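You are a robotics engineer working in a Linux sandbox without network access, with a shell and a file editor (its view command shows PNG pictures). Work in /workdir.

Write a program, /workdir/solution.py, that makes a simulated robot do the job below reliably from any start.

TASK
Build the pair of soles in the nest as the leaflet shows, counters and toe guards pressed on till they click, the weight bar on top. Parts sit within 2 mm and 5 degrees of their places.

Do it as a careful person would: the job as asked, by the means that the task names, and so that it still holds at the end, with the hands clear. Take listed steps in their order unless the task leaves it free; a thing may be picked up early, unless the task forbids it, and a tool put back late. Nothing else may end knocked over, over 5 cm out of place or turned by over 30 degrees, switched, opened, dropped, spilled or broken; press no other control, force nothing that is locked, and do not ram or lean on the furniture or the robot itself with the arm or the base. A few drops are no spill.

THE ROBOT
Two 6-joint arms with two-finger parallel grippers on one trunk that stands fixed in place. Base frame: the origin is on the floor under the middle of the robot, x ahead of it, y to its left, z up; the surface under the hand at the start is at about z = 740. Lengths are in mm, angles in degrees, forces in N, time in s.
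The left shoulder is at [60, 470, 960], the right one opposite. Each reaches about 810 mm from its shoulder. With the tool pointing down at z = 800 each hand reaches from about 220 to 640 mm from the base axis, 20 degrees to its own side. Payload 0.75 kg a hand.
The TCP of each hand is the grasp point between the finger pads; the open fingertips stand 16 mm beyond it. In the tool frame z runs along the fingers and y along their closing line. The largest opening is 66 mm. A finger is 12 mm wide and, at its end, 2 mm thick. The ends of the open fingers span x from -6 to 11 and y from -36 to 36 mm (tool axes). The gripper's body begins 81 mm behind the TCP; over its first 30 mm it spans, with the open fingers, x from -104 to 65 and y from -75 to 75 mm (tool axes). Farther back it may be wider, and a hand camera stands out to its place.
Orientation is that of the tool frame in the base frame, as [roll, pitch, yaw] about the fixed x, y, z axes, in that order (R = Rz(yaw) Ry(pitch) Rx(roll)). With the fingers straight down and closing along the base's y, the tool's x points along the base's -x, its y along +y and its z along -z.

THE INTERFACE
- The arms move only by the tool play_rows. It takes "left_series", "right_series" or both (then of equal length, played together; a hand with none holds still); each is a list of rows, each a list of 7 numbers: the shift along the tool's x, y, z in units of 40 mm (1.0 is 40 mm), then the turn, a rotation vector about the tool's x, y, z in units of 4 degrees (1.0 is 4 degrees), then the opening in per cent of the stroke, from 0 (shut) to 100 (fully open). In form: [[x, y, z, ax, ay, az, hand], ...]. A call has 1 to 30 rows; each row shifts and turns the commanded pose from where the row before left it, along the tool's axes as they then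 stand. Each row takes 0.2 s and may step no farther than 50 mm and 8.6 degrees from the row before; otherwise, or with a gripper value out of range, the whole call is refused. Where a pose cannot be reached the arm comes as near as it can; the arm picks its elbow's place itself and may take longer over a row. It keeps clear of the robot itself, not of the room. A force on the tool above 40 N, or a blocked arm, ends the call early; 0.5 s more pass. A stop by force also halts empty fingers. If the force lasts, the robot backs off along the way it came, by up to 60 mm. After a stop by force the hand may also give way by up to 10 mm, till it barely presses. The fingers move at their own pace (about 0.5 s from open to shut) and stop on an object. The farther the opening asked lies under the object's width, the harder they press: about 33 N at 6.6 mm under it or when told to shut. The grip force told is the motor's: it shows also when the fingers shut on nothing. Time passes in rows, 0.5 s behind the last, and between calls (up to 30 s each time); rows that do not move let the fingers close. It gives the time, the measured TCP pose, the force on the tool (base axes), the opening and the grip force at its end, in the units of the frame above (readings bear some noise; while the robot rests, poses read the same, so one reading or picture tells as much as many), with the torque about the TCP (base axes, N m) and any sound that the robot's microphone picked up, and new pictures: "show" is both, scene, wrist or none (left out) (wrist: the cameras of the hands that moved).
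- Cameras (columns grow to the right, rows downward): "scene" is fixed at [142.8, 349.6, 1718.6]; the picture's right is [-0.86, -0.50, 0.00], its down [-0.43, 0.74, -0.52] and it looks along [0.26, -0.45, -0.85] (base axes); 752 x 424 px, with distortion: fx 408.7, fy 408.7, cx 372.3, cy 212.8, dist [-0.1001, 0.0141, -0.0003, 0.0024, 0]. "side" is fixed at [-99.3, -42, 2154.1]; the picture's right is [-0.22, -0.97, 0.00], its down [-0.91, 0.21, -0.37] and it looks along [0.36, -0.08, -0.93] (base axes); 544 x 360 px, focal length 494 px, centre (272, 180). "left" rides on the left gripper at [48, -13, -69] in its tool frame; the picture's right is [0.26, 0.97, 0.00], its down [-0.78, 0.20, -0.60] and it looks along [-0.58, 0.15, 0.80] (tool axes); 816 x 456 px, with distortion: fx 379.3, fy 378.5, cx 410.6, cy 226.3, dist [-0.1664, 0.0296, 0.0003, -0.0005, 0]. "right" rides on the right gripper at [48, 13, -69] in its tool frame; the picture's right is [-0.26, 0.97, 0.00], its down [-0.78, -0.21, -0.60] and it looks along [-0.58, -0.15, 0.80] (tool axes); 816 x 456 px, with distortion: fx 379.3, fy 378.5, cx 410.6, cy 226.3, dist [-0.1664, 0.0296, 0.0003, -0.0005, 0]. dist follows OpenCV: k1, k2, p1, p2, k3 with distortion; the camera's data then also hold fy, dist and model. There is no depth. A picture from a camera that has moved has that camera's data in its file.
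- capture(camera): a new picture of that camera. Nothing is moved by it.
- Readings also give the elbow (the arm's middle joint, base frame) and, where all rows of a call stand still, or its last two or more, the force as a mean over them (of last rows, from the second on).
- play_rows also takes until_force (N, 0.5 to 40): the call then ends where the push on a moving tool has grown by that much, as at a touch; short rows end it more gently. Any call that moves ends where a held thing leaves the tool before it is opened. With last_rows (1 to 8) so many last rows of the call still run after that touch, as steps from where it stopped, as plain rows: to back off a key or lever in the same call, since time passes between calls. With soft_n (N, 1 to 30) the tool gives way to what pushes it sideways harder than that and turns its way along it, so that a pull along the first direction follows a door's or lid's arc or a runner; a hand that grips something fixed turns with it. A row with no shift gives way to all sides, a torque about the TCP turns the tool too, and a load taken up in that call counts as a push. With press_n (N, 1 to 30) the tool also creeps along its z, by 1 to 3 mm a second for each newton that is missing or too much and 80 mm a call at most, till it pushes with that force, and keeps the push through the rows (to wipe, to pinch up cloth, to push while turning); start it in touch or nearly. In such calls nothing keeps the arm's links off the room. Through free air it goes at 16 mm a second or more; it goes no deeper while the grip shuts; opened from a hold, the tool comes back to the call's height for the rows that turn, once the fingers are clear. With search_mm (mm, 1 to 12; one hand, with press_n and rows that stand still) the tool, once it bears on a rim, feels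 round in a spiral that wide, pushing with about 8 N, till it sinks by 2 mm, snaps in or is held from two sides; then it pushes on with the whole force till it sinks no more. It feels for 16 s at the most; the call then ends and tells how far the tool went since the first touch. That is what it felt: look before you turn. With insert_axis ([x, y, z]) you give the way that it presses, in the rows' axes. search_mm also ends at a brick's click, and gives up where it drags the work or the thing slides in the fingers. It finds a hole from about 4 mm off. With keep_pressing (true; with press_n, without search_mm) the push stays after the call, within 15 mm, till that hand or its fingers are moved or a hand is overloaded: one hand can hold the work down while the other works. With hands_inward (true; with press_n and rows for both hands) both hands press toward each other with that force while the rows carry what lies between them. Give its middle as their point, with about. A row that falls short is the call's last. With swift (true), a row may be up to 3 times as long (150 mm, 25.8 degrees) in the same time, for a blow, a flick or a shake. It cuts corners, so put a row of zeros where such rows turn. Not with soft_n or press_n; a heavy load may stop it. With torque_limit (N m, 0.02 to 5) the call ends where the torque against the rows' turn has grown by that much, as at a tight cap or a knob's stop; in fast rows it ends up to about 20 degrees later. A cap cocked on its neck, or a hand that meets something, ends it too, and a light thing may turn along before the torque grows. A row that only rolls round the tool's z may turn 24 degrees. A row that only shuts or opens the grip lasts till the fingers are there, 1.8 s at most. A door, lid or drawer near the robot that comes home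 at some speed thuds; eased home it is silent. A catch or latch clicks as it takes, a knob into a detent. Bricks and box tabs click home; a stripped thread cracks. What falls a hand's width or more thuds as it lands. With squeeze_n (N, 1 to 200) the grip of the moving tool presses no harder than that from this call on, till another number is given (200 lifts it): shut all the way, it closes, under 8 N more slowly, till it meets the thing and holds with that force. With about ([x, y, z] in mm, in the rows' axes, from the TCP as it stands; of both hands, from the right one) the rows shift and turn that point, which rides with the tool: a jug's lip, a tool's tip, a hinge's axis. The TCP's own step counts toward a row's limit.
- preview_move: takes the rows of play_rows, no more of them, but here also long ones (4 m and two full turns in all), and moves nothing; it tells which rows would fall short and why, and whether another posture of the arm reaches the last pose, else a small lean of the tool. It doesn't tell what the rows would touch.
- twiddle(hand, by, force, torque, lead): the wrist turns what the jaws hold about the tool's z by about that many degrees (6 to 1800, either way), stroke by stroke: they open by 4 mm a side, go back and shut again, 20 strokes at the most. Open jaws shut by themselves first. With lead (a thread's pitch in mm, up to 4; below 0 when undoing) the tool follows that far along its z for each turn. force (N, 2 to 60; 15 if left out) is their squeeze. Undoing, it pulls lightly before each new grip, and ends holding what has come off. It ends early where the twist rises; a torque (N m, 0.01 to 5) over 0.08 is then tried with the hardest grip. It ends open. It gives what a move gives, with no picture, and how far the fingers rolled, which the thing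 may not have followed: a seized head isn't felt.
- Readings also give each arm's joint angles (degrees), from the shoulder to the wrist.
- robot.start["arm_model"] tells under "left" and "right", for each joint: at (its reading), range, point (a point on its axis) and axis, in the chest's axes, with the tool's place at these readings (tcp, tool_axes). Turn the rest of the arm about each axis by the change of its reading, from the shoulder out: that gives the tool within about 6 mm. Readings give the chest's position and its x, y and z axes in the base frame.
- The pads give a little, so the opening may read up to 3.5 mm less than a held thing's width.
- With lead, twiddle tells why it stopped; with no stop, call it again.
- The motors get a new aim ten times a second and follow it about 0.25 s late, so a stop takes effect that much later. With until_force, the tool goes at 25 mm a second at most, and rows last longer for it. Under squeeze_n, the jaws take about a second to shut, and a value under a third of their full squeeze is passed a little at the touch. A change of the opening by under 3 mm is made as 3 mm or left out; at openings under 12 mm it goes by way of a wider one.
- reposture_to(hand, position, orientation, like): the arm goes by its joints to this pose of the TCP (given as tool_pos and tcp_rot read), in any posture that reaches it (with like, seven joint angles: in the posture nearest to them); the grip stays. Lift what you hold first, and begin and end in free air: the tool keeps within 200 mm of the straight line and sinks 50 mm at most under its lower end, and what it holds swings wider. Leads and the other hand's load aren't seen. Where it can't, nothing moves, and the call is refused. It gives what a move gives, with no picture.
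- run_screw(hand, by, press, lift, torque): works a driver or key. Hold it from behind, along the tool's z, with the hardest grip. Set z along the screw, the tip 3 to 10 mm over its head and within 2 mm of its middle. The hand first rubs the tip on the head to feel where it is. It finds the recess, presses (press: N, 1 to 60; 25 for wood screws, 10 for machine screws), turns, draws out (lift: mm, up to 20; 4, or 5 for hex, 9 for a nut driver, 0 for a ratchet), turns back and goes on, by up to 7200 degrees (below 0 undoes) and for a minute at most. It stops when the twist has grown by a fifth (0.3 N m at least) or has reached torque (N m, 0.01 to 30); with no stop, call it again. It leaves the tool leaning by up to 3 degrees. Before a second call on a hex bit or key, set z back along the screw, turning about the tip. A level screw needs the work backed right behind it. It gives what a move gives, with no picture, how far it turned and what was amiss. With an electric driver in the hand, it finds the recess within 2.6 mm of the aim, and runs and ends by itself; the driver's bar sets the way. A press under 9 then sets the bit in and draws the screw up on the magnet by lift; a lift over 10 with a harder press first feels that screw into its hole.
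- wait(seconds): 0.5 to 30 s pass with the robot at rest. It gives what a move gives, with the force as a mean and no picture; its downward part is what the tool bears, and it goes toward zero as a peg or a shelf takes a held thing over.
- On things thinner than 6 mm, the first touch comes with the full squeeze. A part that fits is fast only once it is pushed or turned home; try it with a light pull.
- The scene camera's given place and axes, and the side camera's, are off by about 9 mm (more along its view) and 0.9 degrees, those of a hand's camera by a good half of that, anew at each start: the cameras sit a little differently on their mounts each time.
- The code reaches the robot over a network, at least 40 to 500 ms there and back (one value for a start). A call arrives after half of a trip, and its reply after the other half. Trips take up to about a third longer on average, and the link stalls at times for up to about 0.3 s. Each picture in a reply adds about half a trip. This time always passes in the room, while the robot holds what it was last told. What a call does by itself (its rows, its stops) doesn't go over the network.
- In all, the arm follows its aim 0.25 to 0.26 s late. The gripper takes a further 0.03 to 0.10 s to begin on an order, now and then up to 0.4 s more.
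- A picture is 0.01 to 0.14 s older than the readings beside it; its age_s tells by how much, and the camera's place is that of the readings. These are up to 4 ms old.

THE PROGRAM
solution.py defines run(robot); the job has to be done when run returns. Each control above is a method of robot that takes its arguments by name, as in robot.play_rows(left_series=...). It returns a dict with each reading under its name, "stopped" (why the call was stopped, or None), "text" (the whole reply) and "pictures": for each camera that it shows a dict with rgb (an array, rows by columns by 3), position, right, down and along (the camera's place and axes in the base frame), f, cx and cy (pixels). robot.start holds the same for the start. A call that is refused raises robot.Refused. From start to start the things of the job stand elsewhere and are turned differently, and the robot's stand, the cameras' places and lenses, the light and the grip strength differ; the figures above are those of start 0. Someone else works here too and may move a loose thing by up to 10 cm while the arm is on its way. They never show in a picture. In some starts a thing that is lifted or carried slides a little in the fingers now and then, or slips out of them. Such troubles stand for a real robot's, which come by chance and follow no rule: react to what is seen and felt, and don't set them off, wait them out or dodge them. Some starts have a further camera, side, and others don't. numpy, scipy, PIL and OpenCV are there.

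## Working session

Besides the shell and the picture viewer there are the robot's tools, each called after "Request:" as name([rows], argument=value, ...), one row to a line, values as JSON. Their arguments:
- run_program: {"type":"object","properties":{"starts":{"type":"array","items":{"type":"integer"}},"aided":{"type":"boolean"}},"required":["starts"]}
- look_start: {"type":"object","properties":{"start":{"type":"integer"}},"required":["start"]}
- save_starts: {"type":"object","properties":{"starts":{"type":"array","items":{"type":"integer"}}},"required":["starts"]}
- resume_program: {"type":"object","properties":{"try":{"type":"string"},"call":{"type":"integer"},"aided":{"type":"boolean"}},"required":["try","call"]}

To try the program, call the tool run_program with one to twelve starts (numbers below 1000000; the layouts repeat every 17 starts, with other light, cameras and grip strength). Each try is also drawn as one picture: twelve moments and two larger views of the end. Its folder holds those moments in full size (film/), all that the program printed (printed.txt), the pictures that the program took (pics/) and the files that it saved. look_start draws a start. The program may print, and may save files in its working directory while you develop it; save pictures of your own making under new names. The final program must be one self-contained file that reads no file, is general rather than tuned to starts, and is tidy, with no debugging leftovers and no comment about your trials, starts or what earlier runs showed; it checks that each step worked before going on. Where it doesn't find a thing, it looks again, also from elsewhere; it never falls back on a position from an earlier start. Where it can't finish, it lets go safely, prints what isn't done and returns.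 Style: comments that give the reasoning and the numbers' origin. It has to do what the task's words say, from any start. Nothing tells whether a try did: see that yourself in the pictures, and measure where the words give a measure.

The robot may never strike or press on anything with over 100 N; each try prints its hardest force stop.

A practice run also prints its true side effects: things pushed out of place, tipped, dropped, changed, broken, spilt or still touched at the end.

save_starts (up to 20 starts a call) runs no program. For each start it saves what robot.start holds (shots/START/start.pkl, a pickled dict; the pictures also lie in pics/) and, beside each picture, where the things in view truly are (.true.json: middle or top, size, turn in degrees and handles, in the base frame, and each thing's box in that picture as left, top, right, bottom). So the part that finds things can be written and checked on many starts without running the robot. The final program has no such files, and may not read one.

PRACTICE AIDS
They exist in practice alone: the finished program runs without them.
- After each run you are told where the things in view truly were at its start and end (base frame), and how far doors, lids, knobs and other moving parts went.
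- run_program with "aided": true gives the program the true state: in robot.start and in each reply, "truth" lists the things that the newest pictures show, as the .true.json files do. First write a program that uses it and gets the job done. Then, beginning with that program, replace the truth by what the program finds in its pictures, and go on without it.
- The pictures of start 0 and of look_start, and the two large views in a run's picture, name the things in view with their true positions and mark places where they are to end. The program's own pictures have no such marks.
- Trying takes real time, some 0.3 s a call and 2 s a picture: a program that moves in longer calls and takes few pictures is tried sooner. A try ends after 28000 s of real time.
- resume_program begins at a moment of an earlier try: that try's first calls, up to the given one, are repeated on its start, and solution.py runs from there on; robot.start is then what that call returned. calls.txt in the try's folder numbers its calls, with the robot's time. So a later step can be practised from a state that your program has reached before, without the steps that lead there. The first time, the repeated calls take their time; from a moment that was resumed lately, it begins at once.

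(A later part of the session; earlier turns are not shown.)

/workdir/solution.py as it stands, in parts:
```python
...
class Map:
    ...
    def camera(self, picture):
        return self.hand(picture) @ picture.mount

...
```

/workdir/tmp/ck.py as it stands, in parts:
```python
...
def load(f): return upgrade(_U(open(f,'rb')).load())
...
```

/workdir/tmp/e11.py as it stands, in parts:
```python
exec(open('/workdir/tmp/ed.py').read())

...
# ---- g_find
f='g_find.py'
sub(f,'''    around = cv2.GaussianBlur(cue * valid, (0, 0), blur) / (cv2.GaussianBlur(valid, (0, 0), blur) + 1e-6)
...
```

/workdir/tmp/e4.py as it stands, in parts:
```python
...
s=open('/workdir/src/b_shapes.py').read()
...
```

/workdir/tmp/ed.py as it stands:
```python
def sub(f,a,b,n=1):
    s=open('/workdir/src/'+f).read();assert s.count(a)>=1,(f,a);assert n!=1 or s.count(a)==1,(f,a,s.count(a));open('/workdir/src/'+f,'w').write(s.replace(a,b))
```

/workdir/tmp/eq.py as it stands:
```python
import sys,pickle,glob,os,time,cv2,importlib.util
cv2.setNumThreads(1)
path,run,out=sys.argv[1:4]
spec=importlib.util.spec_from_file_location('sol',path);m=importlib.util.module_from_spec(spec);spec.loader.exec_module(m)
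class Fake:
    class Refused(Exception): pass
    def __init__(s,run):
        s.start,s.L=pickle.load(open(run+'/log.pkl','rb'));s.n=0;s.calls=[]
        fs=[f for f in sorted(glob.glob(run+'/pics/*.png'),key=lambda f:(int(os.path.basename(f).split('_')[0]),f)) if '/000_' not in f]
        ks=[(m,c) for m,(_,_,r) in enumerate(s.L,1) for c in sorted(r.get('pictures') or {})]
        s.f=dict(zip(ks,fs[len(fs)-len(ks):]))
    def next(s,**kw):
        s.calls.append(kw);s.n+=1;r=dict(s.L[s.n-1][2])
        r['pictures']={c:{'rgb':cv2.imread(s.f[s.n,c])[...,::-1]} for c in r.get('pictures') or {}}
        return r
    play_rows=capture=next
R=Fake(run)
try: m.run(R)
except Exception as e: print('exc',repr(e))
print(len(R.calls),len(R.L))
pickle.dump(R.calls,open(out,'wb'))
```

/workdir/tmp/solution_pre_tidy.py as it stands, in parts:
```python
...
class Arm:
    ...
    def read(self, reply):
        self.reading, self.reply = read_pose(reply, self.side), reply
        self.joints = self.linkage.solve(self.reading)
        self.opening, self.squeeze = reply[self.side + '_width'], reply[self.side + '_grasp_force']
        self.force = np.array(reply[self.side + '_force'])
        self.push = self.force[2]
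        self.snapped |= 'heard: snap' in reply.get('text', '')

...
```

```bash
cd /workdir && python - <<'EOF'
import pickle,numpy as np
a,b=(pickle.load(open('/workdir/tmp/eq_%s.pkl'%k,'rb')) for k in 'ab')
st,L=pickle.load(open('runs/039_start49/log.pkl','rb'))
c=[l[1] for l in L]
def cmp(a,b):
    first=None;w=0
    for i,(p,q) in enumerate(zip(a,b)):
        if p.keys()!=q.keys(): return 'keys',i,first,w
        for k in p:
            if k.endswith('series'):
                if len(p[k])!=len(q[k]): return 'len',i,first,w
                d=abs(np.array(p[k])[:,:6]-np.array(q[k])[:,:6]).max()
                if d>1e-9 and first is None: first=(i,d)
                w=max(w,d)
    return 'same',first,w
print(cmp(a,b),cmp(a,c),cmp(b,c),sep='\n')
EOF
diff <(python -c "import ast;print(ast.unparse(ast.parse(open('/workdir/tmp/solution_pre_tidy.py').read())))") <(python -c "import ast;print(ast.unparse(ast.parse(open('/workdir/solution.py').read())))") | grep -v '"""' | cut -c1-260 | grep '^[<>]' | head -130
```

```text
('len', 104, (29, np.float64(2.871813363503062e-09)), np.float64(0.059361206839051786))
('same', None, 0)
('len', 104, (29, np.float64(2.871813363503062e-09)), np.float64(0.059361206839051786))
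> 
> The hands are some millimetres and degrees off their readings, while the parts have about a
> millimetre of play. So everything goes by the hand cameras:
> 
> - Each part has a model of its shape. One filter fits these models, and the errors of both arms,
>   to the edges in the pictures; each new picture refines all of them.
> - A part is looked at before it is taken, measured in the fingers, lined up over its seat in the
>   same picture, and looked at from two sides when it is in. Toe guards and heel counters (the
>   "walls") count only if their click was heard.
> - Whatever goes wrong raises Setback. The hand is then freed, the part is looked for, and the next
>   move is chosen from where things lie now.
<             return points - ((points - hand[:len(across), 3]) @ across)[..., None] * across * (1 - share)
>             aside = (points - hand[:len(across), 3]) @ across
>             return points - aside[..., None] * across * (1 - share)
<     rest = max((frame(rotation([rock * DEG, 0, 0]) @ rotation([0, (roll + more) * DEG, 0])) @ centred for rock, more in itertools.product(range(-20, 21, 2), repeat=2)), key=lambda pose: apply(pose, ribs[0])[..., 2].min())
>     poses = (frame(rotation([rock * DEG, 0, 0]) @ rotation([0, (roll + more) * DEG, 0])) @ centred for rock, more in itertools.product(range(-20, 21, 2), repeat=2))
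>     rest = max(poses, key=lambda pose: apply(pose, ribs[0])[..., 2].min())
<         return (weights, np.clip(2 * (alike[:, :-12] - alike[:, 12:] * (not shape.by_rims)) - 0.4, 0, 1))
>         drop = alike[:, :-12] - alike[:, 12:] * (not shape.by_rims)
>         return (weights, np.clip(2 * drop - 0.4, 0, 1))
<         self.crank = np.arccos(rise[2] / self.fore) - np.arccos(upper @ rise / self.upper / self.fore) - model['at'][1] * DEG
>         bend = np.arccos(upper @ rise / self.upper / self.fore)
>         self.crank = np.arccos(rise[2] / self.fore) - bend - model['at'][1] * DEG
<         first, last_ = (self.bearing(p) + wrap(heading_of(p) - self.bearing(p)) for p in (start, end))
>         first, final = (self.bearing(pose) + wrap(heading_of(pose) - self.bearing(pose)) for pose in (start, end))
<         change = to_twist(frame(lean.T @ about_z(-last_) @ end[:3, :3]))[3:]
>         change = to_twist(frame(lean.T @ about_z(-final) @ end[:3, :3]))[3:]
<         count = int(max(norm(way) / pace, np.hypot(last_ - first, norm(change)) / (7.5 * DEG))) + 1
<         return [frame(about_z(first + t * (last_ - first)) @ lean @ rotation(t * change), start[:3, 3] + t * way) for t in np.arange(1, count + 1) / count]
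>         count = int(max(norm(way) / pace, np.hypot(final - first, norm(change)) / (7.5 * DEG))) + 1
>         return [frame(about_z(first + t * (final - first)) @ lean @ rotation(t * change), start[:3, 3] + t * way) for t in np.arange(1, count + 1) / count]
<             for left in range(int(max(norm(whole[:3]) / 49, norm(whole[3:]) / (8.5 * DEG))) + 1, 0, -1):
>             count = int(max(norm(whole[:3]) / 49, norm(whole[3:]) / (8.5 * DEG))) + 1
>             for left in range(count, 0, -1):
<         rows = np.c_[steps, np.minimum(np.divide(grips, STROKE), 1) * 100].tolist()
>         rows = np.c_[steps, np.clip(np.divide(grips, STROKE), 0, 1) * 100].tolist()
<         slopes, error = ((slopes * [1, 1, 0.25]).reshape(6, -1).T, error * [1, 1, 0.25])
>         weights = [1, 1, 0.25]
>         slopes, error = ((slopes * weights).reshape(6, -1).T, error * weights)
<     around = cv2.GaussianBlur(cue * valid, (0, 0), blur) / (cv2.GaussianBlur(valid, (0, 0), blur) + 1e-06)
<     return np.tanh((cue - around) / soft) * valid
>     total, weight = (cv2.GaussianBlur(image, (0, 0), blur) for image in (cue * valid, valid))
>     return np.tanh((cue - total / (weight + 1e-06)) / soft) * valid
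<         score = cv2.filter2D(cue, -1, template / abs(template).sum(), borderType=cv2.BORDER_CONSTANT)
>         template /= abs(template).sum()
>         score = cv2.filter2D(cue, -1, template, borderType=cv2.BORDER_CONSTANT)
<     cells = np.mgrid[:720:step, :720:step].transpose(2, 1, 0) + camera[:2, 3] + 200 * camera[:2, 2] - 360
>     middle = camera[:2, 3] + 200 * camera[:2, 2]
>     cells = np.mgrid[:720:step, :720:step].transpose(2, 1, 0) + middle - 360
<     return [pose for (cue, weight, fitting), level in zip(np.moveaxis(sums, 3, 1), levels) for place, count in [(1, 60)] + [(on_plate, 12)] * bool(abs(level - PLATE) < 1) for _, pose in outline_peaks(cue / (weight + 0.3), cells, thing, thing.shape.slices[0][
>     contours = thing.shape.slices[0][1]
>     return [pose for (cue, weight, fitting), level in zip(np.moveaxis(sums, 3, 1), levels) for place, count in [(1, 60)] + [(on_plate, 12)] * bool(abs(level - PLATE) < 1) for _, pose in outline_peaks(cue / (weight + 0.3), cells, thing, contours, level, count
<             pose = shift(*middle - onto_level(camera, (pixels.min(0) + pixels.max(0)) / 2, middle[2])[0]) @ pose
>             drawn = onto_level(camera, (pixels.min(0) + pixels.max(0)) / 2, middle[2])[0]
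>             pose = shift(*middle - drawn) @ pose
<                 weight, pull = map(sum, zip(*(self.edges[picture].evidence(inverse(camera) @ self.pose) for picture, camera in views)))
>                 evidence = [self.edges[picture].evidence(inverse(camera) @ self.pose) for picture, camera in views]
>                 weight, pull = map(sum, zip(*evidence))
<         if not len(face) or (thing.kind == 'shank' and (not shank_coloured(np.median(face, 0), picture))):
>         if not len(face):
>             return 0.0
>         if thing.kind == 'shank' and (not shank_coloured(np.median(face, 0), picture)):
<         if in_view(project(seen), 20) and (not at_pixels(picture.blind, project(seen))) and (norm(seen) < 450):
>         pixel = project(seen)
>         if in_view(pixel, 20) and (not at_pixels(picture.blind, pixel)) and (norm(seen) < 450):
<         guesses = shank_candidates(views, thing, above + np.array([TABLE + 1, TABLE + 6, PLATE]), known)
<         found = [Sighting(shown, thing, guess, spread((3, 3, 4), 15), known) for guess in guesses if (shown := views_of(guess[:3, 3], views))]
>         levels = above + np.array([TABLE + 1, TABLE + 6, PLATE])
>         found = [Sighting(shown, thing, guess, spread((3, 3, 4), 15), known) for guess in shank_candidates(views, thing, levels, known) if (shown := views_of(guess[:3, 3], views))]
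<         self.pose = max((self.pose @ shift(y=y) for y in range(-120, 121, 3)), key=lambda p: contrast(p, np.vstack([side, side]) + self.HALF * out, -5 * out))
>         sides = np.vstack([side, side]) + self.HALF * out
>         self.pose = max((self.pose @ shift(y=y) for y in range(-120, 121, 3)), key=lambda p: contrast(p, sides, -5 * out))
<                     if min((apply(hand, np.vstack([load, BODY]))[:, 2].min() for hand in hands)) > TRAVEL:
>                     swept = np.vstack([apply(hand, np.vstack([load, BODY])) for hand in hands])
>                     if swept[:, 2].min() > TRAVEL:
<             for name, roll, group in sorted(groups, key=lambda entry: -sum((s.worth for s in entry[2]))):
>             groups.sort(key=lambda entry: -sum((s.worth for s in entry[2])))
>             for name, roll, group in groups:
<     def note_bare_table(self, picture):
>     def mark_bare_table(self, picture):
<             self.note_bare_table(picture)
>             self.mark_bare_table(picture)
<             self.note_bare_table(picture)
>             self.mark_bare_table(picture)
> def wall_tops(thing, along):
>     return [wall_point(thing.kind, thing.foot, along, across, lambda h: h) for across in (0, 1)]
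> 
<         inner, outer = (apply(thing.shape.rest, wall_point(thing.kind, thing.foot, np.array([along]), across, lambda h: h / 2))[0] for across in (0, 1))
>         faces = [wall_point(thing.kind, thing.foot, np.array([along]), across, lambda h: h / 2) for across in (0, 1)]
>         inner, outer = (apply(thing.shape.rest, face)[0] for face in faces)
<         inner, outer = (wall_point(kind, thing.foot, along, across, lambda h: h) for across in (0, 1))
>         inner, outer = wall_tops(thing, along)
<         lines, lowest, leeway = (zip(*(wall_point(thing.kind, thing.foot, np.linspace(0.2, 0.8, 9), across, lambda h: h) for across in (0, 1))), 14.5, 26)
>         lines, lowest, leeway = (zip(*wall_tops(thing, np.linspace(0.2, 0.8, 9))), 14.5, 26)
<         return max(0, 1 - spare / (20 * DEG)) * 4 + 5 * (arm.solve(hand, 4 * DEG) is None) + max(0, 1 - arm.room(joints) / 20) * 4 + max(0, 1 - (joints[2] - arm.linkage.crank) / (60 * DEG)) * 5 + max(0, arm.leverage(hand) - BAR_LEVERAGE) / 30 * (self.thing.k
>         overhang = max(0, arm.leverage(hand) - BAR_LEVERAGE) * (self.thing.kind == 'weight bar')
>         return max(0, 1 - spare / (20 * DEG)) * 4 + 5 * (arm.solve(hand, 4 * DEG) is None) + max(0, 1 - arm.room(joints) / 20) * 4 + max(0, 1 - (joints[2] - arm.linkage.crank) / (60 * DEG)) * 5 + overhang / 30
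<     def crowding(self, arm, hand, opening):
>     def crowding(self, hand, opening):
<             first = np.inf if exact and grasp.rough else grasp.cost + self.strain(arm, start @ grasp.hand)
>             if exact and grasp.rough:
>                 continue
>             first = grasp.cost + self.strain(arm, start @ grasp.hand)
<             cost += self.crowding(arm, start @ grasp.hand, grasp.opening)
>             cost += self.crowding(start @ grasp.hand, grasp.opening)
<                 cost += self.crowding(arm, goals[k] @ grasp.release, grasp.opening)
>                 cost += self.crowding(goals[k] @ grasp.release, grasp.opening)
<         costs = [(norm((spot - self.thing.pose)[:2, 3]) / 50 + self.strain(arm, spot @ grasp.release), spot) for spot in self.free_spots()]
>         here = self.thing.pose
>         costs = [(norm((spot - here)[:2, 3]) / 50 + self.strain(arm, spot @ grasp.release), spot) for spot in self.free_spots()]
<                 cost += self.crowding(arm, spot @ grasp.release, grasp.opening)
>                 cost += self.crowding(spot @ grasp.release, grasp.opening)
<         self.map.put(thing, from_twist(off) @ inverse(grasp.hand), spread((0.6, 0.6, 0.4), 1.5), arm)
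>         held = from_twist(off) @ inverse(grasp.hand)
>         self.map.put(thing, held, spread((0.6, 0.6, 0.4), 1.5), arm)
<         pose = thing.pose
<         self.map.put(thing, flat(*pose[:2, 3], level, yaw_of(pose)), spread((1, 1, 1.5), (2, 2, 1.5)))
>         pose = flat(*thing.pose[:2, 3], level, yaw_of(thing.pose))
>         self.map.put(thing, pose, spread((1, 1, 1.5), (2, 2, 1.5)))
<             best = max((Sighting([(picture, camera)], thing, hand @ shift(*TIP) @ from_twist(step) @ shift(*-TIP) @ before, spread(4, 10), self.others()) for step in np.vstack([0 * steps[0], steps, -steps, 2 * steps, -2 * steps])), key=lambda sighting: sight
>             steps = np.vstack([0 * steps[0], steps, -steps, 2 * steps, -2 * steps])
>             best = max((Sighting([(picture, camera)], thing, hand @ shift(*TIP) @ from_twist(step) @ shift(*-TIP) @ before, spread(4, 10), self.others()) for step in steps), key=lambda sighting: sighting.hits)
<                 arm.set_grip(2 * (max(-np.sign(grasp.push) * facing) - abs(grasp.push)), squeeze_n=15)
>                 touch = max(-np.sign(grasp.push) * facing)
>                 arm.set_grip(2 * (touch - abs(grasp.push)), squeeze_n=15)
<         rgb = at_pixels(picture.image, project(apply(inverse(self.map.camera(picture)) @ seat, rings)))
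>         seen = inverse(self.map.camera(picture)) @ seat
>         rgb = at_pixels(picture.image, project(apply(seen, rings)))
<         return self.pictures_from(self.views(seat[:3, 3], 150 + thing.shape.radius, 2, apart=95 * DEG))
>         views = self.views(seat[:3, 3], 150 + thing.shape.radius, 2, apart=95 * DEG)
```

```bash
cd /workdir && python - <<'EOF'
exec(open('/workdir/tmp/ed.py').read())
sub('g_find.py','''    middle = camera[:2, 3] + 200 * camera[:2, 2]
    cells = np.mgrid[:720:step, :720:step].transpose(2, 1, 0) + middle - 360
''','''    square = np.mgrid[:720:step, :720:step].transpose(2, 1, 0)
    cells = square + camera[:2, 3] + 200 * camera[:2, 2] - 360  # round where the camera looks
''')
EOF
python build.py; export OMP_NUM_THREADS=1 OPENBLAS_NUM_THREADS=1; python tmp/eq.py solution.py runs/039_start49 tmp/eq_49.pkl > tmp/eq49.txt 2>&1 & python tmp/eq.py solution.py runs/039_start57 tmp/eq_57.pkl > tmp/eq57.txt 2>&1; wait; cat tmp/eq49.txt tmp/eq57.txt
python - <<'EOF'
import pickle,numpy as np
def cmp(a,b):
    first=None;w=0
    for i,(p,q) in enumerate(zip(a,b)):
        if p.keys()!=q.keys(): return 'keys',i,first,w
        for k in p:
            if k.endswith('series'):
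                if len(p[k])!=len(q[k]): return 'len',i,first,w
                d=abs(np.array(p[k])[:,:6]-np.array(q[k])[:,:6]).max()
                if d>1e-9 and first is None: first=(i,d)
                w=max(w,d)
    return 'same',first,w
for s in (49,57):
    a=pickle.load(open('/workdir/tmp/eq_%d.pkl'%s,'rb'));st,L=pickle.load(open('/workdir/runs/039_start%d/log.pkl'%s,'rb'))
    print(s,len(a),len(L),cmp(a,[l[1] for l in L]))
EOF
```

```text
Both soles are built, with the weight bar on top.
547 547
Both soles are built, with the weight bar on top.
512 512
49 547 547 ('same', None, 0)
57 512 512 ('same', None, 0)
```

```bash
cd /workdir && cp -r src src_040 && cp solution.py tmp/solution_040.py && md5sum solution.py
```

```text
543a088e9dc9373acc58a0b8ad47e9b1  solution.py
```

Request:
run_program(starts=[61,62,63,64,65,66,67,68,69,70,71,72], aided=false)

```text
start 61: the program ran to its end; ended at 1586 s after 625 calls; force stops 0; side effects: none; picture: runs/040_start61/film.png
truly, at the start (base frame, mm): left outsole middle [326.0, 53.0, 745.0], turned -85.0 degrees; left midsole middle [359.0, 170.0, 747.0], turned -88.0 degrees; heel cushion middle [548.0, -127.0, 744.0], turned -97.0 degrees; ball pad middle [560.0, 94.0, 744.0], turned 28.0 degrees; side pad middle [505.0, 111.0, 744.0], turned -91.0 degrees; shank middle [623.0, 99.0, 742.0], turned 74.0 degrees; left insole middle [321.0, 259.0, 752.0], turned -90.0 degrees; right outsole middle [294.0, -377.0, 745.0], turned -90.0 degrees; right midsole middle [294.0, -479.0, 747.0], turned -91.0 degrees; heel cushion middle [430.0, -410.0, 744.0], turned -120.0 degrees; ball pad middle [542.0, -334.0, 744.0], turned 103.0 degrees; side pad middle [446.0, -514.0, 744.0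], turned 28.0 degrees; shank middle [469.0, -461.0, 742.0], turned 90.0 degrees; right insole middle [294.0, -566.0, 752.0], turned -91.0 degrees; weight bar middle [468.0, -141.0, 746.0], turned -89.0 degrees; left heel counter middle [598.0, 176.0, 757.0], turned 116.0 degrees
truly, at the end (base frame, mm): left outsole middle [321.0, -105.0, 753.0], turned -90.0 degrees; left midsole middle [321.0, -105.0, 759.0], turned -90.0 degrees; heel cushion middle [252.0, -105.0, 762.0], turned 55.0 degrees; ball pad middle [371.0, -121.0, 762.0], turned -90.0 degrees; shank middle [307.0, -102.0, 764.0], turned -90.0 degrees; left insole middle [320.0, -106.0, 768.0], turned -90.0 degrees; right outsole middle [321.0, -205.0, 753.0], turned -90.0 degrees; right midsole middle [320.0, -205.0, 759.0], turned -91.0 degrees; heel cushion middle [252.0, -204.0, 762.0], turned -120.0 degrees; ball pad middle [370.0, -189.0, 762.0], turned 90.0 degrees; side pad middle [362.0, -221.0, 762.0], turned 20.0 degrees; shank middle [306.0, -208.0, 764.0], turned 90.0 degrees; right insole middle [320.0, -204.0, 768.0], turned -90.0 degrees; weight bar middle [321.0, -155.0, 776.0], turned -90.0 degrees; left heel counter middle [252.0, -106.0, 775.0], turned -89.0 degrees; left toe guard middle [402.0, -105.0, 769.0], turned -90.0 degrees
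Both soles are built, with the weight bar on top.

start 62: the program ran to its end; ended at 1295 s after 578 calls; force stops 0; side effects: none; picture: runs/040_start62/film.png
truly, at the start (base frame, mm): left outsole middle [295.0, 163.0, 745.0], turned -84.0 degrees; left midsole middle [277.0, 270.0, 747.0], turned -89.0 degrees; heel cushion middle [659.0, 229.0, 744.0], turned -93.0 degrees; ball pad middle [441.0, 214.0, 744.0], turned 122.0 degrees; side pad middle [550.0, 421.0, 744.0], turned -135.0 degrees; shank middle [636.0, 282.0, 742.0], turned -127.0 degrees; left insole middle [287.0, 365.0, 752.0], turned -91.0 degrees; right outsole middle [277.0, -262.0, 745.0], turned -96.0 degrees; right midsole middle [270.0, -380.0, 747.0], turned -90.0 degrees; heel cushion middle [576.0, -464.0, 744.0], turned -143.0 degrees; ball pad middle [660.0, -330.0, 744.0], turned -77.0 degrees; side pad middle [553.0, -352.0, 744.0], turned 150.0 degrees; shank middle [440.0, -202.0, 742.0], turned -99.0 degrees; right insole middle [311.0, -470.0, 752.0], turned -88.0 degrees; weight bar middle [470.0, -55.0, 746.0], turned -90.0 degrees; left heel counter middle [514.0, 197.0, 757.0], turned -82.0 degrees
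truly, at the end (base frame, mm): left outsole middle [320.0, -5.0, 753.0], turned -90.0 degrees; left midsole middle [320.0, -5.0, 759.0], turned -90.0 degrees; side pad middle [362.0, 10.0, 762.0], turned -135.0 degrees; shank middle [307.0, -2.0, 764.0], turned -90.0 degrees; left insole middle [320.0, -5.0, 768.0], turned -90.0 degrees; right outsole middle [320.0, -105.0, 753.0], turned -89.0 degrees; right midsole middle [319.0, -105.0, 759.0], turned -89.0 degrees; heel cushion middle [251.0, -105.0, 762.0], turned -143.0 degrees; ball pad middle [369.0, -89.0, 762.0], turned -90.0 degrees; side pad middle [361.0, -121.0, 762.0], turned 152.0 degrees; shank middle [306.0, -109.0, 764.0], turned -89.0 degrees; right insole middle [319.0, -105.0, 768.0], turned -89.0 degrees; weight bar middle [320.0, -55.0, 776.0], turned -90.0 degrees; left heel counter middle [251.0, -5.0, 775.0], turned -92.0 degrees; left toe guard middle [401.0, -5.0, 769.0], turned -90.0 degrees; right heel counter middle [250.0, -106.0, 775.0], turned -89.0 degrees
Both soles are built, with the weight bar on top.

start 63: the program ran to its end; ended at 1370 s after 552 calls; force stops 0; side effects: none; picture: runs/040_start63/film.png
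truly, at the start (base frame, mm): left outsole middle [335.0, 266.0, 745.0], turned -87.0 degrees; left midsole middle [358.0, 368.0, 747.0], turned -92.0 degrees; heel cushion middle [681.0, 433.0, 744.0], turned 143.0 degrees; ball pad middle [568.0, 474.0, 744.0], turned 94.0 degrees; side pad middle [507.0, 378.0, 744.0], turned -159.0 degrees; shank middle [613.0, 310.0, 742.0], turned -71.0 degrees; left insole middle [315.0, 493.0, 752.0], turned -85.0 degrees; right outsole middle [344.0, -170.0, 745.0], turned -90.0 degrees; right midsole middle [355.0, -284.0, 747.0], turned -93.0 degrees; heel cushion middle [593.0, -110.0, 744.0], turned 133.0 degrees; ball pad middle [500.0, -333.0, 744.0], turned -16.0 degrees; side pad middle [477.0, -151.0, 744.0], turned 48.0 degrees; shank middle [350.0, -111.0, 742.0], turned -133.0 degrees; right insole middle [368.0, -379.0, 752.0], turned -90.0 degrees; weight bar middle [520.0, 45.0, 746.0], turned -90.0 degrees; left heel counter middle [519.0, 247.0, 757.0], turned -157.0 degrees
truly, at the end (base frame, mm): left outsole middle [370.0, 95.0, 753.0], turned -90.0 degrees; left midsole middle [370.0, 95.0, 759.0], turned -90.0 degrees; heel cushion middle [301.0, 96.0, 762.0], turned 141.0 degrees; ball pad middle [420.0, 79.0, 762.0], turned 89.0 degrees; side pad middle [411.0, 111.0, 762.0], turned -159.0 degrees; shank middle [357.0, 99.0, 764.0], turned -91.0 degrees; left insole middle [369.0, 96.0, 768.0], turned -90.0 degrees; right outsole middle [370.0, -5.0, 753.0], turned -90.0 degrees; right midsole middle [370.0, -5.0, 759.0], turned -90.0 degrees; heel cushion middle [301.0, -5.0, 762.0], turned 103.0 degrees; right insole middle [370.0, -6.0, 768.0], turned -90.0 degrees; weight bar middle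 [370.0, 45.0, 776.0], turned -90.0 degrees; left heel counter middle [300.0, 96.0, 775.0], turned -91.0 degrees; left toe guard middle [451.0, 95.0, 769.0], turned -90.0 degrees; right heel counter middle [301.0, -5.0, 775.0], turned -89.0 degrees; right toe guard middle [451.0, -5.0, 769.0], turned -89.0 degrees
Both soles are built, with the weight bar on top.

start 64: the program ran to its end; ended at 1190 s after 549 calls; force stops 0; side effects: none; picture: runs/040_start64/film.png
truly, at the start (base frame, mm): left outsole middle [312.0, 206.0, 745.0], turned -91.0 degrees; left midsole middle [274.0, 304.0, 747.0], turned -93.0 degrees; heel cushion middle [568.0, 430.0, 744.0], turned 113.0 degrees; ball pad middle [633.0, 297.0, 744.0], turned 149.0 degrees; side pad middle [519.0, 183.0, 744.0], turned -62.0 degrees; shank middle [523.0, 279.0, 742.0], turned -120.0 degrees; left insole middle [262.0, 440.0, 752.0], turned -92.0 degrees; right outsole middle [268.0, -211.0, 745.0], turned -89.0 degrees; right midsole middle [281.0, -312.0, 747.0], turned -85.0 degrees; heel cushion middle [594.0, -257.0, 744.0], turned -174.0 degrees; ball pad middle [440.0, -313.0, 744.0], turned 43.0 degrees; side pad middle [563.0, -441.0, 744.0], turned -55.0 degrees; shank middle [579.0, -318.0, 742.0], turned 62.0 degrees; right insole middle [288.0, -414.0, 752.0], turned -91.0 degrees; weight bar middle [470.0, -5.0, 746.0], turned -90.0 degrees; left heel counter middle [430.0, 373.0, 757.0], turned 169.0 degrees
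truly, at the end (base frame, mm): left outsole middle [320.0, 45.0, 753.0], turned -90.0 degrees; left midsole middle [320.0, 45.0, 759.0], turned -90.0 degrees; heel cushion middle [252.0, 44.0, 762.0], turned 113.0 degrees; ball pad middle [371.0, 28.0, 762.0], turned 89.0 degrees; side pad middle [362.0, 60.0, 762.0], turned -62.0 degrees; shank middle [306.0, 48.0, 764.0], turned -91.0 degrees; left insole middle [319.0, 45.0, 768.0], turned -90.0 degrees; right outsole middle [320.0, -55.0, 753.0], turned -89.0 degrees; right midsole middle [321.0, -56.0, 759.0], turned -89.0 degrees; heel cushion middle [252.0, -57.0, 762.0], turned -53.0 degrees; side pad middle [362.0, -70.0, 762.0], turned -54.0 degrees; right insole middle [320.0, -55.0, 768.0], turned -90.0 degrees; weight bar middle [320.0, -5.0, 776.0], turned -90.0 degrees; left heel counter middle [251.0, 45.0, 775.0], turned -91.0 degrees; left toe guard middle [401.0, 45.0, 769.0], turned -92.0 degrees; right heel counter middle [251.0, -56.0, 775.0], turned -88.0 degrees
Both soles are built, with the weight bar on top.

start 65: the program ran to its end; ended at 1353 s after 613 calls; force stops 0; side effects: none; picture: runs/040_start65/film.png
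truly, at the start (base frame, mm): left outsole middle [284.0, 22.0, 745.0], turned -91.0 degrees; left midsole middle [290.0, 123.0, 747.0], turned -94.0 degrees; heel cushion middle [561.0, 235.0, 744.0], turned 139.0 degrees; ball pad middle [528.0, -50.0, 744.0], turned 54.0 degrees; side pad middle [261.0, 324.0, 744.0], turned 68.0 degrees; shank middle [436.0, 186.0, 742.0], turned 149.0 degrees; left insole middle [293.0, 213.0, 752.0], turned -90.0 degrees; right outsole middle [310.0, -405.0, 745.0], turned -84.0 degrees; right midsole middle [309.0, -521.0, 747.0], turned -85.0 degrees; heel cushion middle [510.0, -305.0, 744.0], turned 90.0 degrees; ball pad middle [594.0, -559.0, 744.0], turned 28.0 degrees; side pad middle [456.0, -523.0, 744.0], turned 28.0 degrees; shank middle [350.0, -302.0, 754.0], turned 50.0 degrees; right insole middle [294.0, -623.0, 752.0], turned -90.0 degrees; weight bar middle [465.0, -164.0, 746.0], turned -90.0 degrees; left heel counter middle [482.0, 70.0, 757.0], turned 22.0 degrees
truly, at the end (base frame, mm): left outsole middle [321.0, -154.0, 753.0], turned -90.0 degrees; left midsole middle [321.0, -154.0, 759.0], turned -90.0 degrees; heel cushion middle [252.0, -155.0, 762.0], turned 137.0 degrees; ball pad middle [372.0, -171.0, 762.0], turned 92.0 degrees; shank middle [308.0, -151.0, 764.0], turned 90.0 degrees; left insole middle [320.0, -155.0, 768.0], turned -90.0 degrees; right outsole middle [320.0, -255.0, 753.0], turned -90.0 degrees; right midsole middle [320.0, -255.0, 759.0], turned -90.0 degrees; ball pad middle [371.0, -239.0, 762.0], turned 91.0 degrees; side pad middle [361.0, -270.0, 762.0], turned 26.0 degrees; shank middle [307.0, -259.0, 764.0], turned -91.0 degrees; right insole middle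 [319.0, -254.0, 768.0], turned -89.0 degrees; weight bar middle [320.0, -205.0, 776.0], turned -90.0 degrees; left heel counter middle [252.0, -155.0, 775.0], turned -89.0 degrees; left toe guard middle [402.0, -154.0, 769.0], turned -91.0 degrees; right heel counter middle [251.0, -255.0, 775.0], turned -89.0 degrees
Both soles are built, with the weight bar on top.

start 66: the program ran to its end; ended at 761 s after 278 calls; force stops 0; side effects: none; picture: runs/040_start66/film.png
truly, at the start (base frame, mm): left outsole middle [360.0, 116.0, 745.0], turned -94.0 degrees; left midsole middle [293.0, 215.0, 747.0], turned -90.0 degrees; heel cushion middle [480.0, 339.0, 744.0], turned -153.0 degrees; ball pad middle [551.0, 341.0, 744.0], turned 47.0 degrees; side pad middle [609.0, 214.0, 744.0], turned -52.0 degrees; shank middle [442.0, 74.0, 750.0], turned -149.0 degrees; left insole middle [285.0, 328.0, 752.0], turned -82.0 degrees; right outsole middle [298.0, -316.0, 745.0], turned -102.0 degrees; right midsole middle [299.0, -428.0, 747.0], turned -88.0 degrees; heel cushion middle [593.0, -364.0, 744.0], turned -48.0 degrees; ball pad middle [586.0, -519.0, 744.0], turned 43.0 degrees; side pad middle [621.0, -462.0, 744.0], turned -105.0 degrees; shank middle [409.0, -191.0, 754.0], turned 66.0 degrees; right insole middle [276.0, -518.0, 752.0], turned -90.0 degrees; weight bar middle [470.0, -105.0, 746.0], turned -90.0 degrees; left heel counter middle [533.0, 167.0, 757.0], turned -172.0 degrees
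truly, at the end (base frame, mm): left outsole middle [320.0, -54.0, 753.0], turned -90.0 degrees; left midsole middle [320.0, -53.0, 759.0], turned -90.0 degrees; heel cushion middle [251.0, -53.0, 762.0], turned -92.0 degrees; ball pad middle [551.0, 341.0, 744.0], turned 47.0 degrees; side pad middle [678.0, 147.0, 744.0], turned -51.0 degrees; shank middle [307.0, -50.0, 764.0], turned 91.0 degrees; left insole middle [285.0, 328.0, 752.0], turned -82.0 degrees; right outsole middle [320.0, -155.0, 753.0], turned -90.0 degrees; right midsole middle [320.0, -155.0, 759.0], turned -90.0 degrees; heel cushion middle [252.0, -155.0, 762.0], turned 45.0 degrees; ball pad middle [586.0, -519.0, 744.0], turned 43.0 degrees; side pad middle [621.0, -462.0, 744.0], turned -105.0 degrees; shank middle [307.0, -158.0, 764.0], turned 90.0 degrees; right insole middle [276.0, -518.0, 752.0], turned -90.0 degrees; weight bar middle [470.0, -105.0, 746.0], turned -90.0 degrees; left heel counter middle [533.0, 167.0, 757.0], turned -172.0 degrees
Not done: left side pad, right side pad, left ball pad, right ball pad, left toe guard, right toe guard, left heel counter, right heel counter, left insole, right insole, weight bar (no arm can take the side pad).

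start 67: the program ran to its end; ended at 1318 s after 554 calls; force stops 0; side effects: none; picture: runs/040_start67/film.png
truly, at the start (base frame, mm): left outsole middle [374.0, 259.0, 745.0], turned -85.0 degrees; left midsole middle [338.0, 358.0, 747.0], turned -89.0 degrees; heel cushion middle [585.0, 540.0, 744.0], turned 62.0 degrees; ball pad middle [528.0, 263.0, 744.0], turned 144.0 degrees; side pad middle [573.0, 313.0, 744.0], turned 68.0 degrees; shank middle [462.0, 187.0, 742.0], turned -90.0 degrees; left insole middle [394.0, 448.0, 752.0], turned -89.0 degrees; right outsole middle [363.0, -157.0, 745.0], turned -83.0 degrees; right midsole middle [385.0, -278.0, 747.0], turned -85.0 degrees; heel cushion middle [553.0, -392.0, 744.0], turned 158.0 degrees; ball pad middle [619.0, -265.0, 744.0], turned 63.0 degrees; side pad middle [648.0, -323.0, 744.0], turned -171.0 degrees; shank middle [651.0, -253.0, 742.0], turned -17.0 degrees; right insole middle [324.0, -375.0, 752.0], turned -91.0 degrees; weight bar middle [520.0, 45.0, 746.0], turned -90.0 degrees; left heel counter middle [660.0, 304.0, 757.0], turned -141.0 degrees
truly, at the end (base frame, mm): left outsole middle [371.0, 96.0, 753.0], turned -90.0 degrees; left midsole middle [371.0, 96.0, 759.0], turned -90.0 degrees; heel cushion middle [302.0, 95.0, 762.0], turned 62.0 degrees; ball pad middle [422.0, 79.0, 762.0], turned 92.0 degrees; side pad middle [412.0, 111.0, 762.0], turned 69.0 degrees; shank middle [357.0, 99.0, 764.0], turned -90.0 degrees; left insole middle [370.0, 96.0, 768.0], turned -90.0 degrees; right outsole middle [370.0, -5.0, 753.0], turned -90.0 degrees; right midsole middle [370.0, -5.0, 759.0], turned -90.0 degrees; heel cushion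 middle [301.0, -5.0, 762.0], turned 160.0 degrees; ball pad middle [420.0, 11.0, 762.0], turned 90.0 degrees; side pad middle [411.0, -21.0, 762.0], turned -171.0 degrees; shank middle [356.0, -9.0, 764.0], turned -90.0 degrees; right insole middle [369.0, -5.0, 768.0], turned -90.0 degrees; weight bar middle [370.0, 45.0, 776.0], turned -90.0 degrees; left heel counter middle [301.0, 96.0, 775.0], turned -91.0 degrees
Both soles are built, with the weight bar on top.

start 68: the program ran to its end; ended at 1248 s after 550 calls; force stops 0; side effects: none; picture: runs/040_start68/film.png
truly, at the start (base frame, mm): left outsole middle [332.0, 20.0, 745.0], turned -86.0 degrees; left midsole middle [360.0, 123.0, 747.0], turned -88.0 degrees; heel cushion middle [560.0, 45.0, 744.0], turned -98.0 degrees; ball pad middle [313.0, 287.0, 744.0], turned -50.0 degrees; side pad middle [523.0, 235.0, 744.0], turned -115.0 degrees; shank middle [449.0, -81.0, 754.0], turned -1.0 degrees; left insole middle [343.0, 213.0, 752.0], turned -90.0 degrees; right outsole middle [354.0, -416.0, 745.0], turned -93.0 degrees; right midsole middle [322.0, -526.0, 747.0], turned -87.0 degrees; heel cushion middle [527.0, -377.0, 744.0], turned -45.0 degrees; ball pad middle [467.0, -517.0, 744.0], turned -107.0 degrees; side pad middle [568.0, -501.0, 744.0], turned -72.0 degrees; shank middle [465.0, -517.0, 750.0], turned 91.0 degrees; right insole middle [343.0, -623.0, 752.0], turned -90.0 degrees; weight bar middle [520.0, -205.0, 746.0], turned -90.0 degrees; left heel counter middle [639.0, 33.0, 757.0], turned 40.0 degrees
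truly, at the end (base frame, mm): left outsole middle [370.0, -155.0, 753.0], turned -90.0 degrees; left midsole middle [370.0, -155.0, 759.0], turned -90.0 degrees; heel cushion middle [302.0, -155.0, 762.0], turned -131.0 degrees; ball pad middle [421.0, -171.0, 762.0], turned -93.0 degrees; shank middle [357.0, -151.0, 764.0], turned 89.0 degrees; left insole middle [370.0, -155.0, 768.0], turned -90.0 degrees; right outsole middle [370.0, -255.0, 753.0], turned -90.0 degrees; right midsole middle [370.0, -255.0, 759.0], turned -90.0 degrees; side pad middle [412.0, -270.0, 762.0], turned -71.0 degrees; shank middle [356.0, -259.0, 764.0], turned 90.0 degrees; right insole middle [370.0, -255.0, 768.0], turned -90.0 degrees; weight bar middle [370.0, -205.0, 776.0], turned -90.0 degrees; left heel counter middle [300.0, -155.0, 775.0], turned -90.0 degrees; left toe guard middle [451.0, -155.0, 769.0], turned -91.0 degrees; right heel counter middle [301.0, -255.0, 775.0], turned -90.0 degrees; right toe guard middle [451.0, -255.0, 769.0], turned -88.0 degrees
Both soles are built, with the weight bar on top.

start 69: the program ran to its end; ended at 1352 s after 598 calls; force stops 0; side effects: none; picture: runs/040_start69/film.png
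truly, at the start (base frame, mm): left outsole middle [294.0, 102.0, 745.0], turned -85.0 degrees; left midsole middle [289.0, 202.0, 747.0], turned -89.0 degrees; heel cushion middle [285.0, 405.0, 744.0], turned 44.0 degrees; ball pad middle [405.0, 412.0, 744.0], turned 168.0 degrees; side pad middle [564.0, 299.0, 744.0], turned 109.0 degrees; shank middle [680.0, 178.0, 742.0], turned 97.0 degrees; left insole middle [308.0, 301.0, 752.0], turned -92.0 degrees; right outsole middle [340.0, -307.0, 745.0], turned -96.0 degrees; right midsole middle [282.0, -419.0, 747.0], turned -92.0 degrees; heel cushion middle [524.0, -215.0, 744.0], turned 38.0 degrees; ball pad middle [614.0, -384.0, 744.0], turned 32.0 degrees; side pad middle [438.0, -426.0, 744.0], turned -95.0 degrees; shank middle [503.0, -482.0, 744.0], turned -14.0 degrees; right insole middle [280.0, -525.0, 752.0], turned -89.0 degrees; weight bar middle [467.0, -86.0, 746.0], turned -90.0 degrees; left heel counter middle [499.0, 370.0, 757.0], turned 121.0 degrees
truly, at the end (base frame, mm): left outsole middle [321.0, -55.0, 753.0], turned -90.0 degrees; left midsole middle [321.0, -55.0, 759.0], turned -89.0 degrees; ball pad middle [372.0, -71.0, 762.0], turned -89.0 degrees; side pad middle [362.0, -40.0, 762.0], turned 108.0 degrees; shank middle [308.0, -52.0, 764.0], turned 91.0 degrees; left insole middle [321.0, -55.0, 768.0], turned -89.0 degrees; right outsole middle [320.0, -155.0, 753.0], turned -90.0 degrees; right midsole middle [321.0, -155.0, 759.0], turned -90.0 degrees; heel cushion middle [253.0, -154.0, 762.0], turned 99.0 degrees; ball pad middle [371.0, -138.0, 762.0], turned 90.0 degrees; side pad middle [362.0, -170.0, 762.0], turned -93.0 degrees; shank middle [307.0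, -158.0, 764.0], turned -89.0 degrees; right insole middle [320.0, -155.0, 768.0], turned -90.0 degrees; weight bar middle [320.0, -105.0, 776.0], turned -90.0 degrees; left heel counter middle [251.0, -55.0, 775.0], turned -90.0 degrees; left toe guard middle [402.0, -54.0, 769.0], turned -90.0 degrees
Both soles are built, with the weight bar on top.

start 70: the program ran to its end; ended at 1390 s after 603 calls; force stops 0; side effects: none; picture: runs/040_start70/film.png
truly, at the start (base frame, mm): left outsole middle [368.0, 104.0, 745.0], turned -78.0 degrees; left midsole middle [359.0, 222.0, 747.0], turned -95.0 degrees; heel cushion middle [621.0, 342.0, 744.0], turned 2.0 degrees; ball pad middle [577.0, 89.0, 744.0], turned 71.0 degrees; side pad middle [662.0, 151.0, 744.0], turned 7.0 degrees; shank middle [317.0, 369.0, 742.0], turned 77.0 degrees; left insole middle [343.0, 314.0, 752.0], turned -90.0 degrees; right outsole middle [332.0, -317.0, 745.0], turned -99.0 degrees; right midsole middle [327.0, -429.0, 747.0], turned -91.0 degrees; heel cushion middle [610.0, -442.0, 744.0], turned -138.0 degrees; ball pad middle [475.0, -418.0, 744.0], turned -166.0 degrees; side pad middle [519.0, -414.0, 744.0], turned 105.0 degrees; shank middle [591.0, -236.0, 742.0], turned 99.0 degrees; right insole middle [338.0, -524.0, 752.0], turned -94.0 degrees; weight bar middle [515.0, -159.0, 746.0], turned -92.0 degrees; left heel counter middle [732.0, 164.0, 757.0], turned -174.0 degrees
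truly, at the end (base frame, mm): left outsole middle [370.0, -55.0, 753.0], turned -90.0 degrees; left midsole middle [370.0, -55.0, 759.0], turned -89.0 degrees; heel cushion middle [302.0, -56.0, 762.0], turned -26.0 degrees; ball pad middle [422.0, -70.0, 762.0], turned -90.0 degrees; side pad middle [412.0, -38.0, 762.0], turned 1.0 degrees; shank middle [357.0, -51.0, 764.0], turned 90.0 degrees; left insole middle [371.0, -55.0, 768.0], turned -89.0 degrees; right outsole middle [371.0, -155.0, 753.0], turned -90.0 degrees; right midsole middle [370.0, -155.0, 759.0], turned -90.0 degrees; heel cushion middle [301.0, -154.0, 762.0], turned -137.0 degrees; ball pad middle [421.0, -139.0, 762.0], turned -90.0 degrees; side pad middle [412.0, -170.0, 762.0], turned 105.0 degrees; shank middle [357.0, -159.0, 764.0], turned 90.0 degrees; right insole middle [370.0, -154.0, 768.0], turned -90.0 degrees; weight bar middle [370.0, -104.0, 776.0], turned -90.0 degrees; left heel counter middle [301.0, -55.0, 775.0], turned -90.0 degrees
Both soles are built, with the weight bar on top.

start 71: the program ran to its end; ended at 1450 s after 640 calls; force stops 0; side effects: none; picture: runs/040_start71/film.png
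truly, at the start (base frame, mm): left outsole middle [285.0, 105.0, 745.0], turned -79.0 degrees; left midsole middle [265.0, 224.0, 747.0], turned -87.0 degrees; heel cushion middle [587.0, 152.0, 744.0], turned 161.0 degrees; ball pad middle [446.0, 226.0, 744.0], turned 48.0 degrees; side pad middle [485.0, 173.0, 744.0], turned 102.0 degrees; shank middle [435.0, 157.0, 742.0], turned 13.0 degrees; left insole middle [262.0, 339.0, 752.0], turned -90.0 degrees; right outsole middle [305.0, -317.0, 745.0], turned -85.0 degrees; right midsole middle [289.0, -436.0, 747.0], turned -88.0 degrees; heel cushion middle [460.0, -540.0, 744.0], turned 160.0 degrees; ball pad middle [616.0, -368.0, 744.0], turned 119.0 degrees; side pad middle [576.0, -426.0, 744.0], turned 14.0 degrees; shank middle [341.0, -262.0, 751.0], turned -131.0 degrees; right insole middle [293.0, -523.0, 752.0], turned -90.0 degrees; weight bar middle [470.0, -105.0, 746.0], turned -90.0 degrees; left heel counter middle [654.0, 245.0, 757.0], turned -55.0 degrees
truly, at the end (base frame, mm): left outsole middle [321.0, -55.0, 753.0], turned -90.0 degrees; left midsole middle [320.0, -54.0, 759.0], turned -90.0 degrees; heel cushion middle [251.0, -54.0, 762.0], turned 41.0 degrees; ball pad middle [370.0, -70.0, 762.0], turned 90.0 degrees; side pad middle [361.0, -39.0, 762.0], turned 102.0 degrees; shank middle [307.0, -50.0, 764.0], turned 90.0 degrees; left insole middle [320.0, -54.0, 768.0], turned -91.0 degrees; right outsole middle [320.0, -155.0, 753.0], turned -90.0 degrees; right midsole middle [320.0, -155.0, 759.0], turned -90.0 degrees; heel cushion middle [252.0, -155.0, 762.0], turned 159.0 degrees; ball pad middle [371.0, -139.0, 762.0], turned 90.0 degrees; side pad middle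 [361.0, -170.0, 762.0], turned 13.0 degrees; shank middle [307.0, -159.0, 764.0], turned 91.0 degrees; right insole middle [319.0, -155.0, 768.0], turned -90.0 degrees; weight bar middle [321.0, -105.0, 776.0], turned -90.0 degrees; left heel counter middle [251.0, -54.0, 775.0], turned -90.0 degrees
Both soles are built, with the weight bar on top.

start 72: the program ran to its end; ended at 1259 s after 571 calls; force stops 0; side effects: none; picture: runs/040_start72/film.png
truly, at the start (base frame, mm): left outsole middle [313.0, 212.0, 745.0], turned -87.0 degrees; left midsole middle [262.0, 309.0, 747.0], turned -93.0 degrees; heel cushion middle [523.0, 161.0, 744.0], turned -32.0 degrees; ball pad middle [389.0, 470.0, 744.0], turned -174.0 degrees; side pad middle [449.0, 483.0, 744.0], turned -106.0 degrees; shank middle [558.0, 457.0, 742.0], turned 179.0 degrees; left insole middle [268.0, 410.0, 752.0], turned -88.0 degrees; right outsole middle [308.0, -232.0, 745.0], turned -88.0 degrees; right midsole middle [294.0, -325.0, 747.0], turned -90.0 degrees; heel cushion middle [547.0, -144.0, 744.0], turned 165.0 degrees; ball pad middle [572.0, -330.0, 744.0], turned 64.0 degrees; side pad middle [561.0, -256.0, 744.0], turned -76.0 degrees; shank middle [305.0, -204.0, 750.0], turned -124.0 degrees; right insole middle [290.0, -425.0, 752.0], turned -92.0 degrees; weight bar middle [470.0, -5.0, 746.0], turned -90.0 degrees; left heel counter middle [486.0, 275.0, 757.0], turned 146.0 degrees
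truly, at the end (base frame, mm): left outsole middle [320.0, 46.0, 753.0], turned -90.0 degrees; left midsole middle [320.0, 46.0, 759.0], turned -90.0 degrees; heel cushion middle [253.0, 45.0, 762.0], turned -121.0 degrees; shank middle [307.0, 49.0, 764.0], turned 91.0 degrees; left insole middle [320.0, 46.0, 768.0], turned -90.0 degrees; right outsole middle [320.0, -56.0, 753.0], turned -90.0 degrees; right midsole middle [320.0, -55.0, 759.0], turned -90.0 degrees; heel cushion middle [251.0, -55.0, 762.0], turned -136.0 degrees; ball pad middle [370.0, -38.0, 762.0], turned 91.0 degrees; right insole middle [320.0, -55.0, 768.0], turned -89.0 degrees; weight bar middle [320.0, -5.0, 776.0], turned -90.0 degrees; left heel counter middle [250.0, 46.0, 775.0], turned -90.0 degrees; left toe guard middle [401.0, 46.0, 769.0], turned -91.0 degrees; right heel counter middle [251.0, -56.0, 775.0], turned -89.0 degrees; right toe guard middle [401.0, -56.0, 769.0], turned -90.0 degrees; insole rest middle [287.0, -425.0, 745.0], turned -92.0 degrees
Both soles are built, with the weight bar on top.
```

```bash
cd /workdir; ls runs/040_start66; ls runs/040_start66/pics | wc -l; ls runs/040_start66/pics | tail -30; head -5 runs/040_start66/calls.txt; tail -5 runs/040_start66/calls.txt; cat runs/040_start66/pics/$(ls runs/040_start66/pics | grep json | tail -1)
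```

```text
calls.txt
film
film.png
pics
printed.txt
solution.py
244
306_left.json
306_left.png
307_left.json
307_left.png
308_left.json
308_left.png
309_left.json
309_left.png
310_left.json
310_left.png
311_left.json
311_left.png
312_left.json
312_left.png
313_left.json
313_left.png
314_left.json
314_left.png
316_left.json
316_left.png
317_left.json
317_left.png
318_left.json
318_left.png
319_left.json
319_left.png
320_left.json
320_left.png
321_left.json
321_left.png
1 3.7 s play_rows
2 7.0 s play_rows
3 10.1 s play_rows
4 13.1 s play_rows
5 15.9 s play_rows
274 746.3 s play_rows
275 749.5 s play_rows
276 752.6 s play_rows
277 756.1 s play_rows
278 760.7 s play_rows
{"position": [550.5, 172.8, 892.1], "right": [-0.0678, 0.9862, -0.1507], "down": [0.5404, 0.1633, 0.8255], "along": [0.8387, -0.0255, -0.5441], "f": 379.3, "cx": 410.6, "cy": 226.3, "fy": 378.5, "dist": [-0.1664, 0.0296, 0.0003, -0.0005, 0], "model": "radial", "age_s": 0.051}
```

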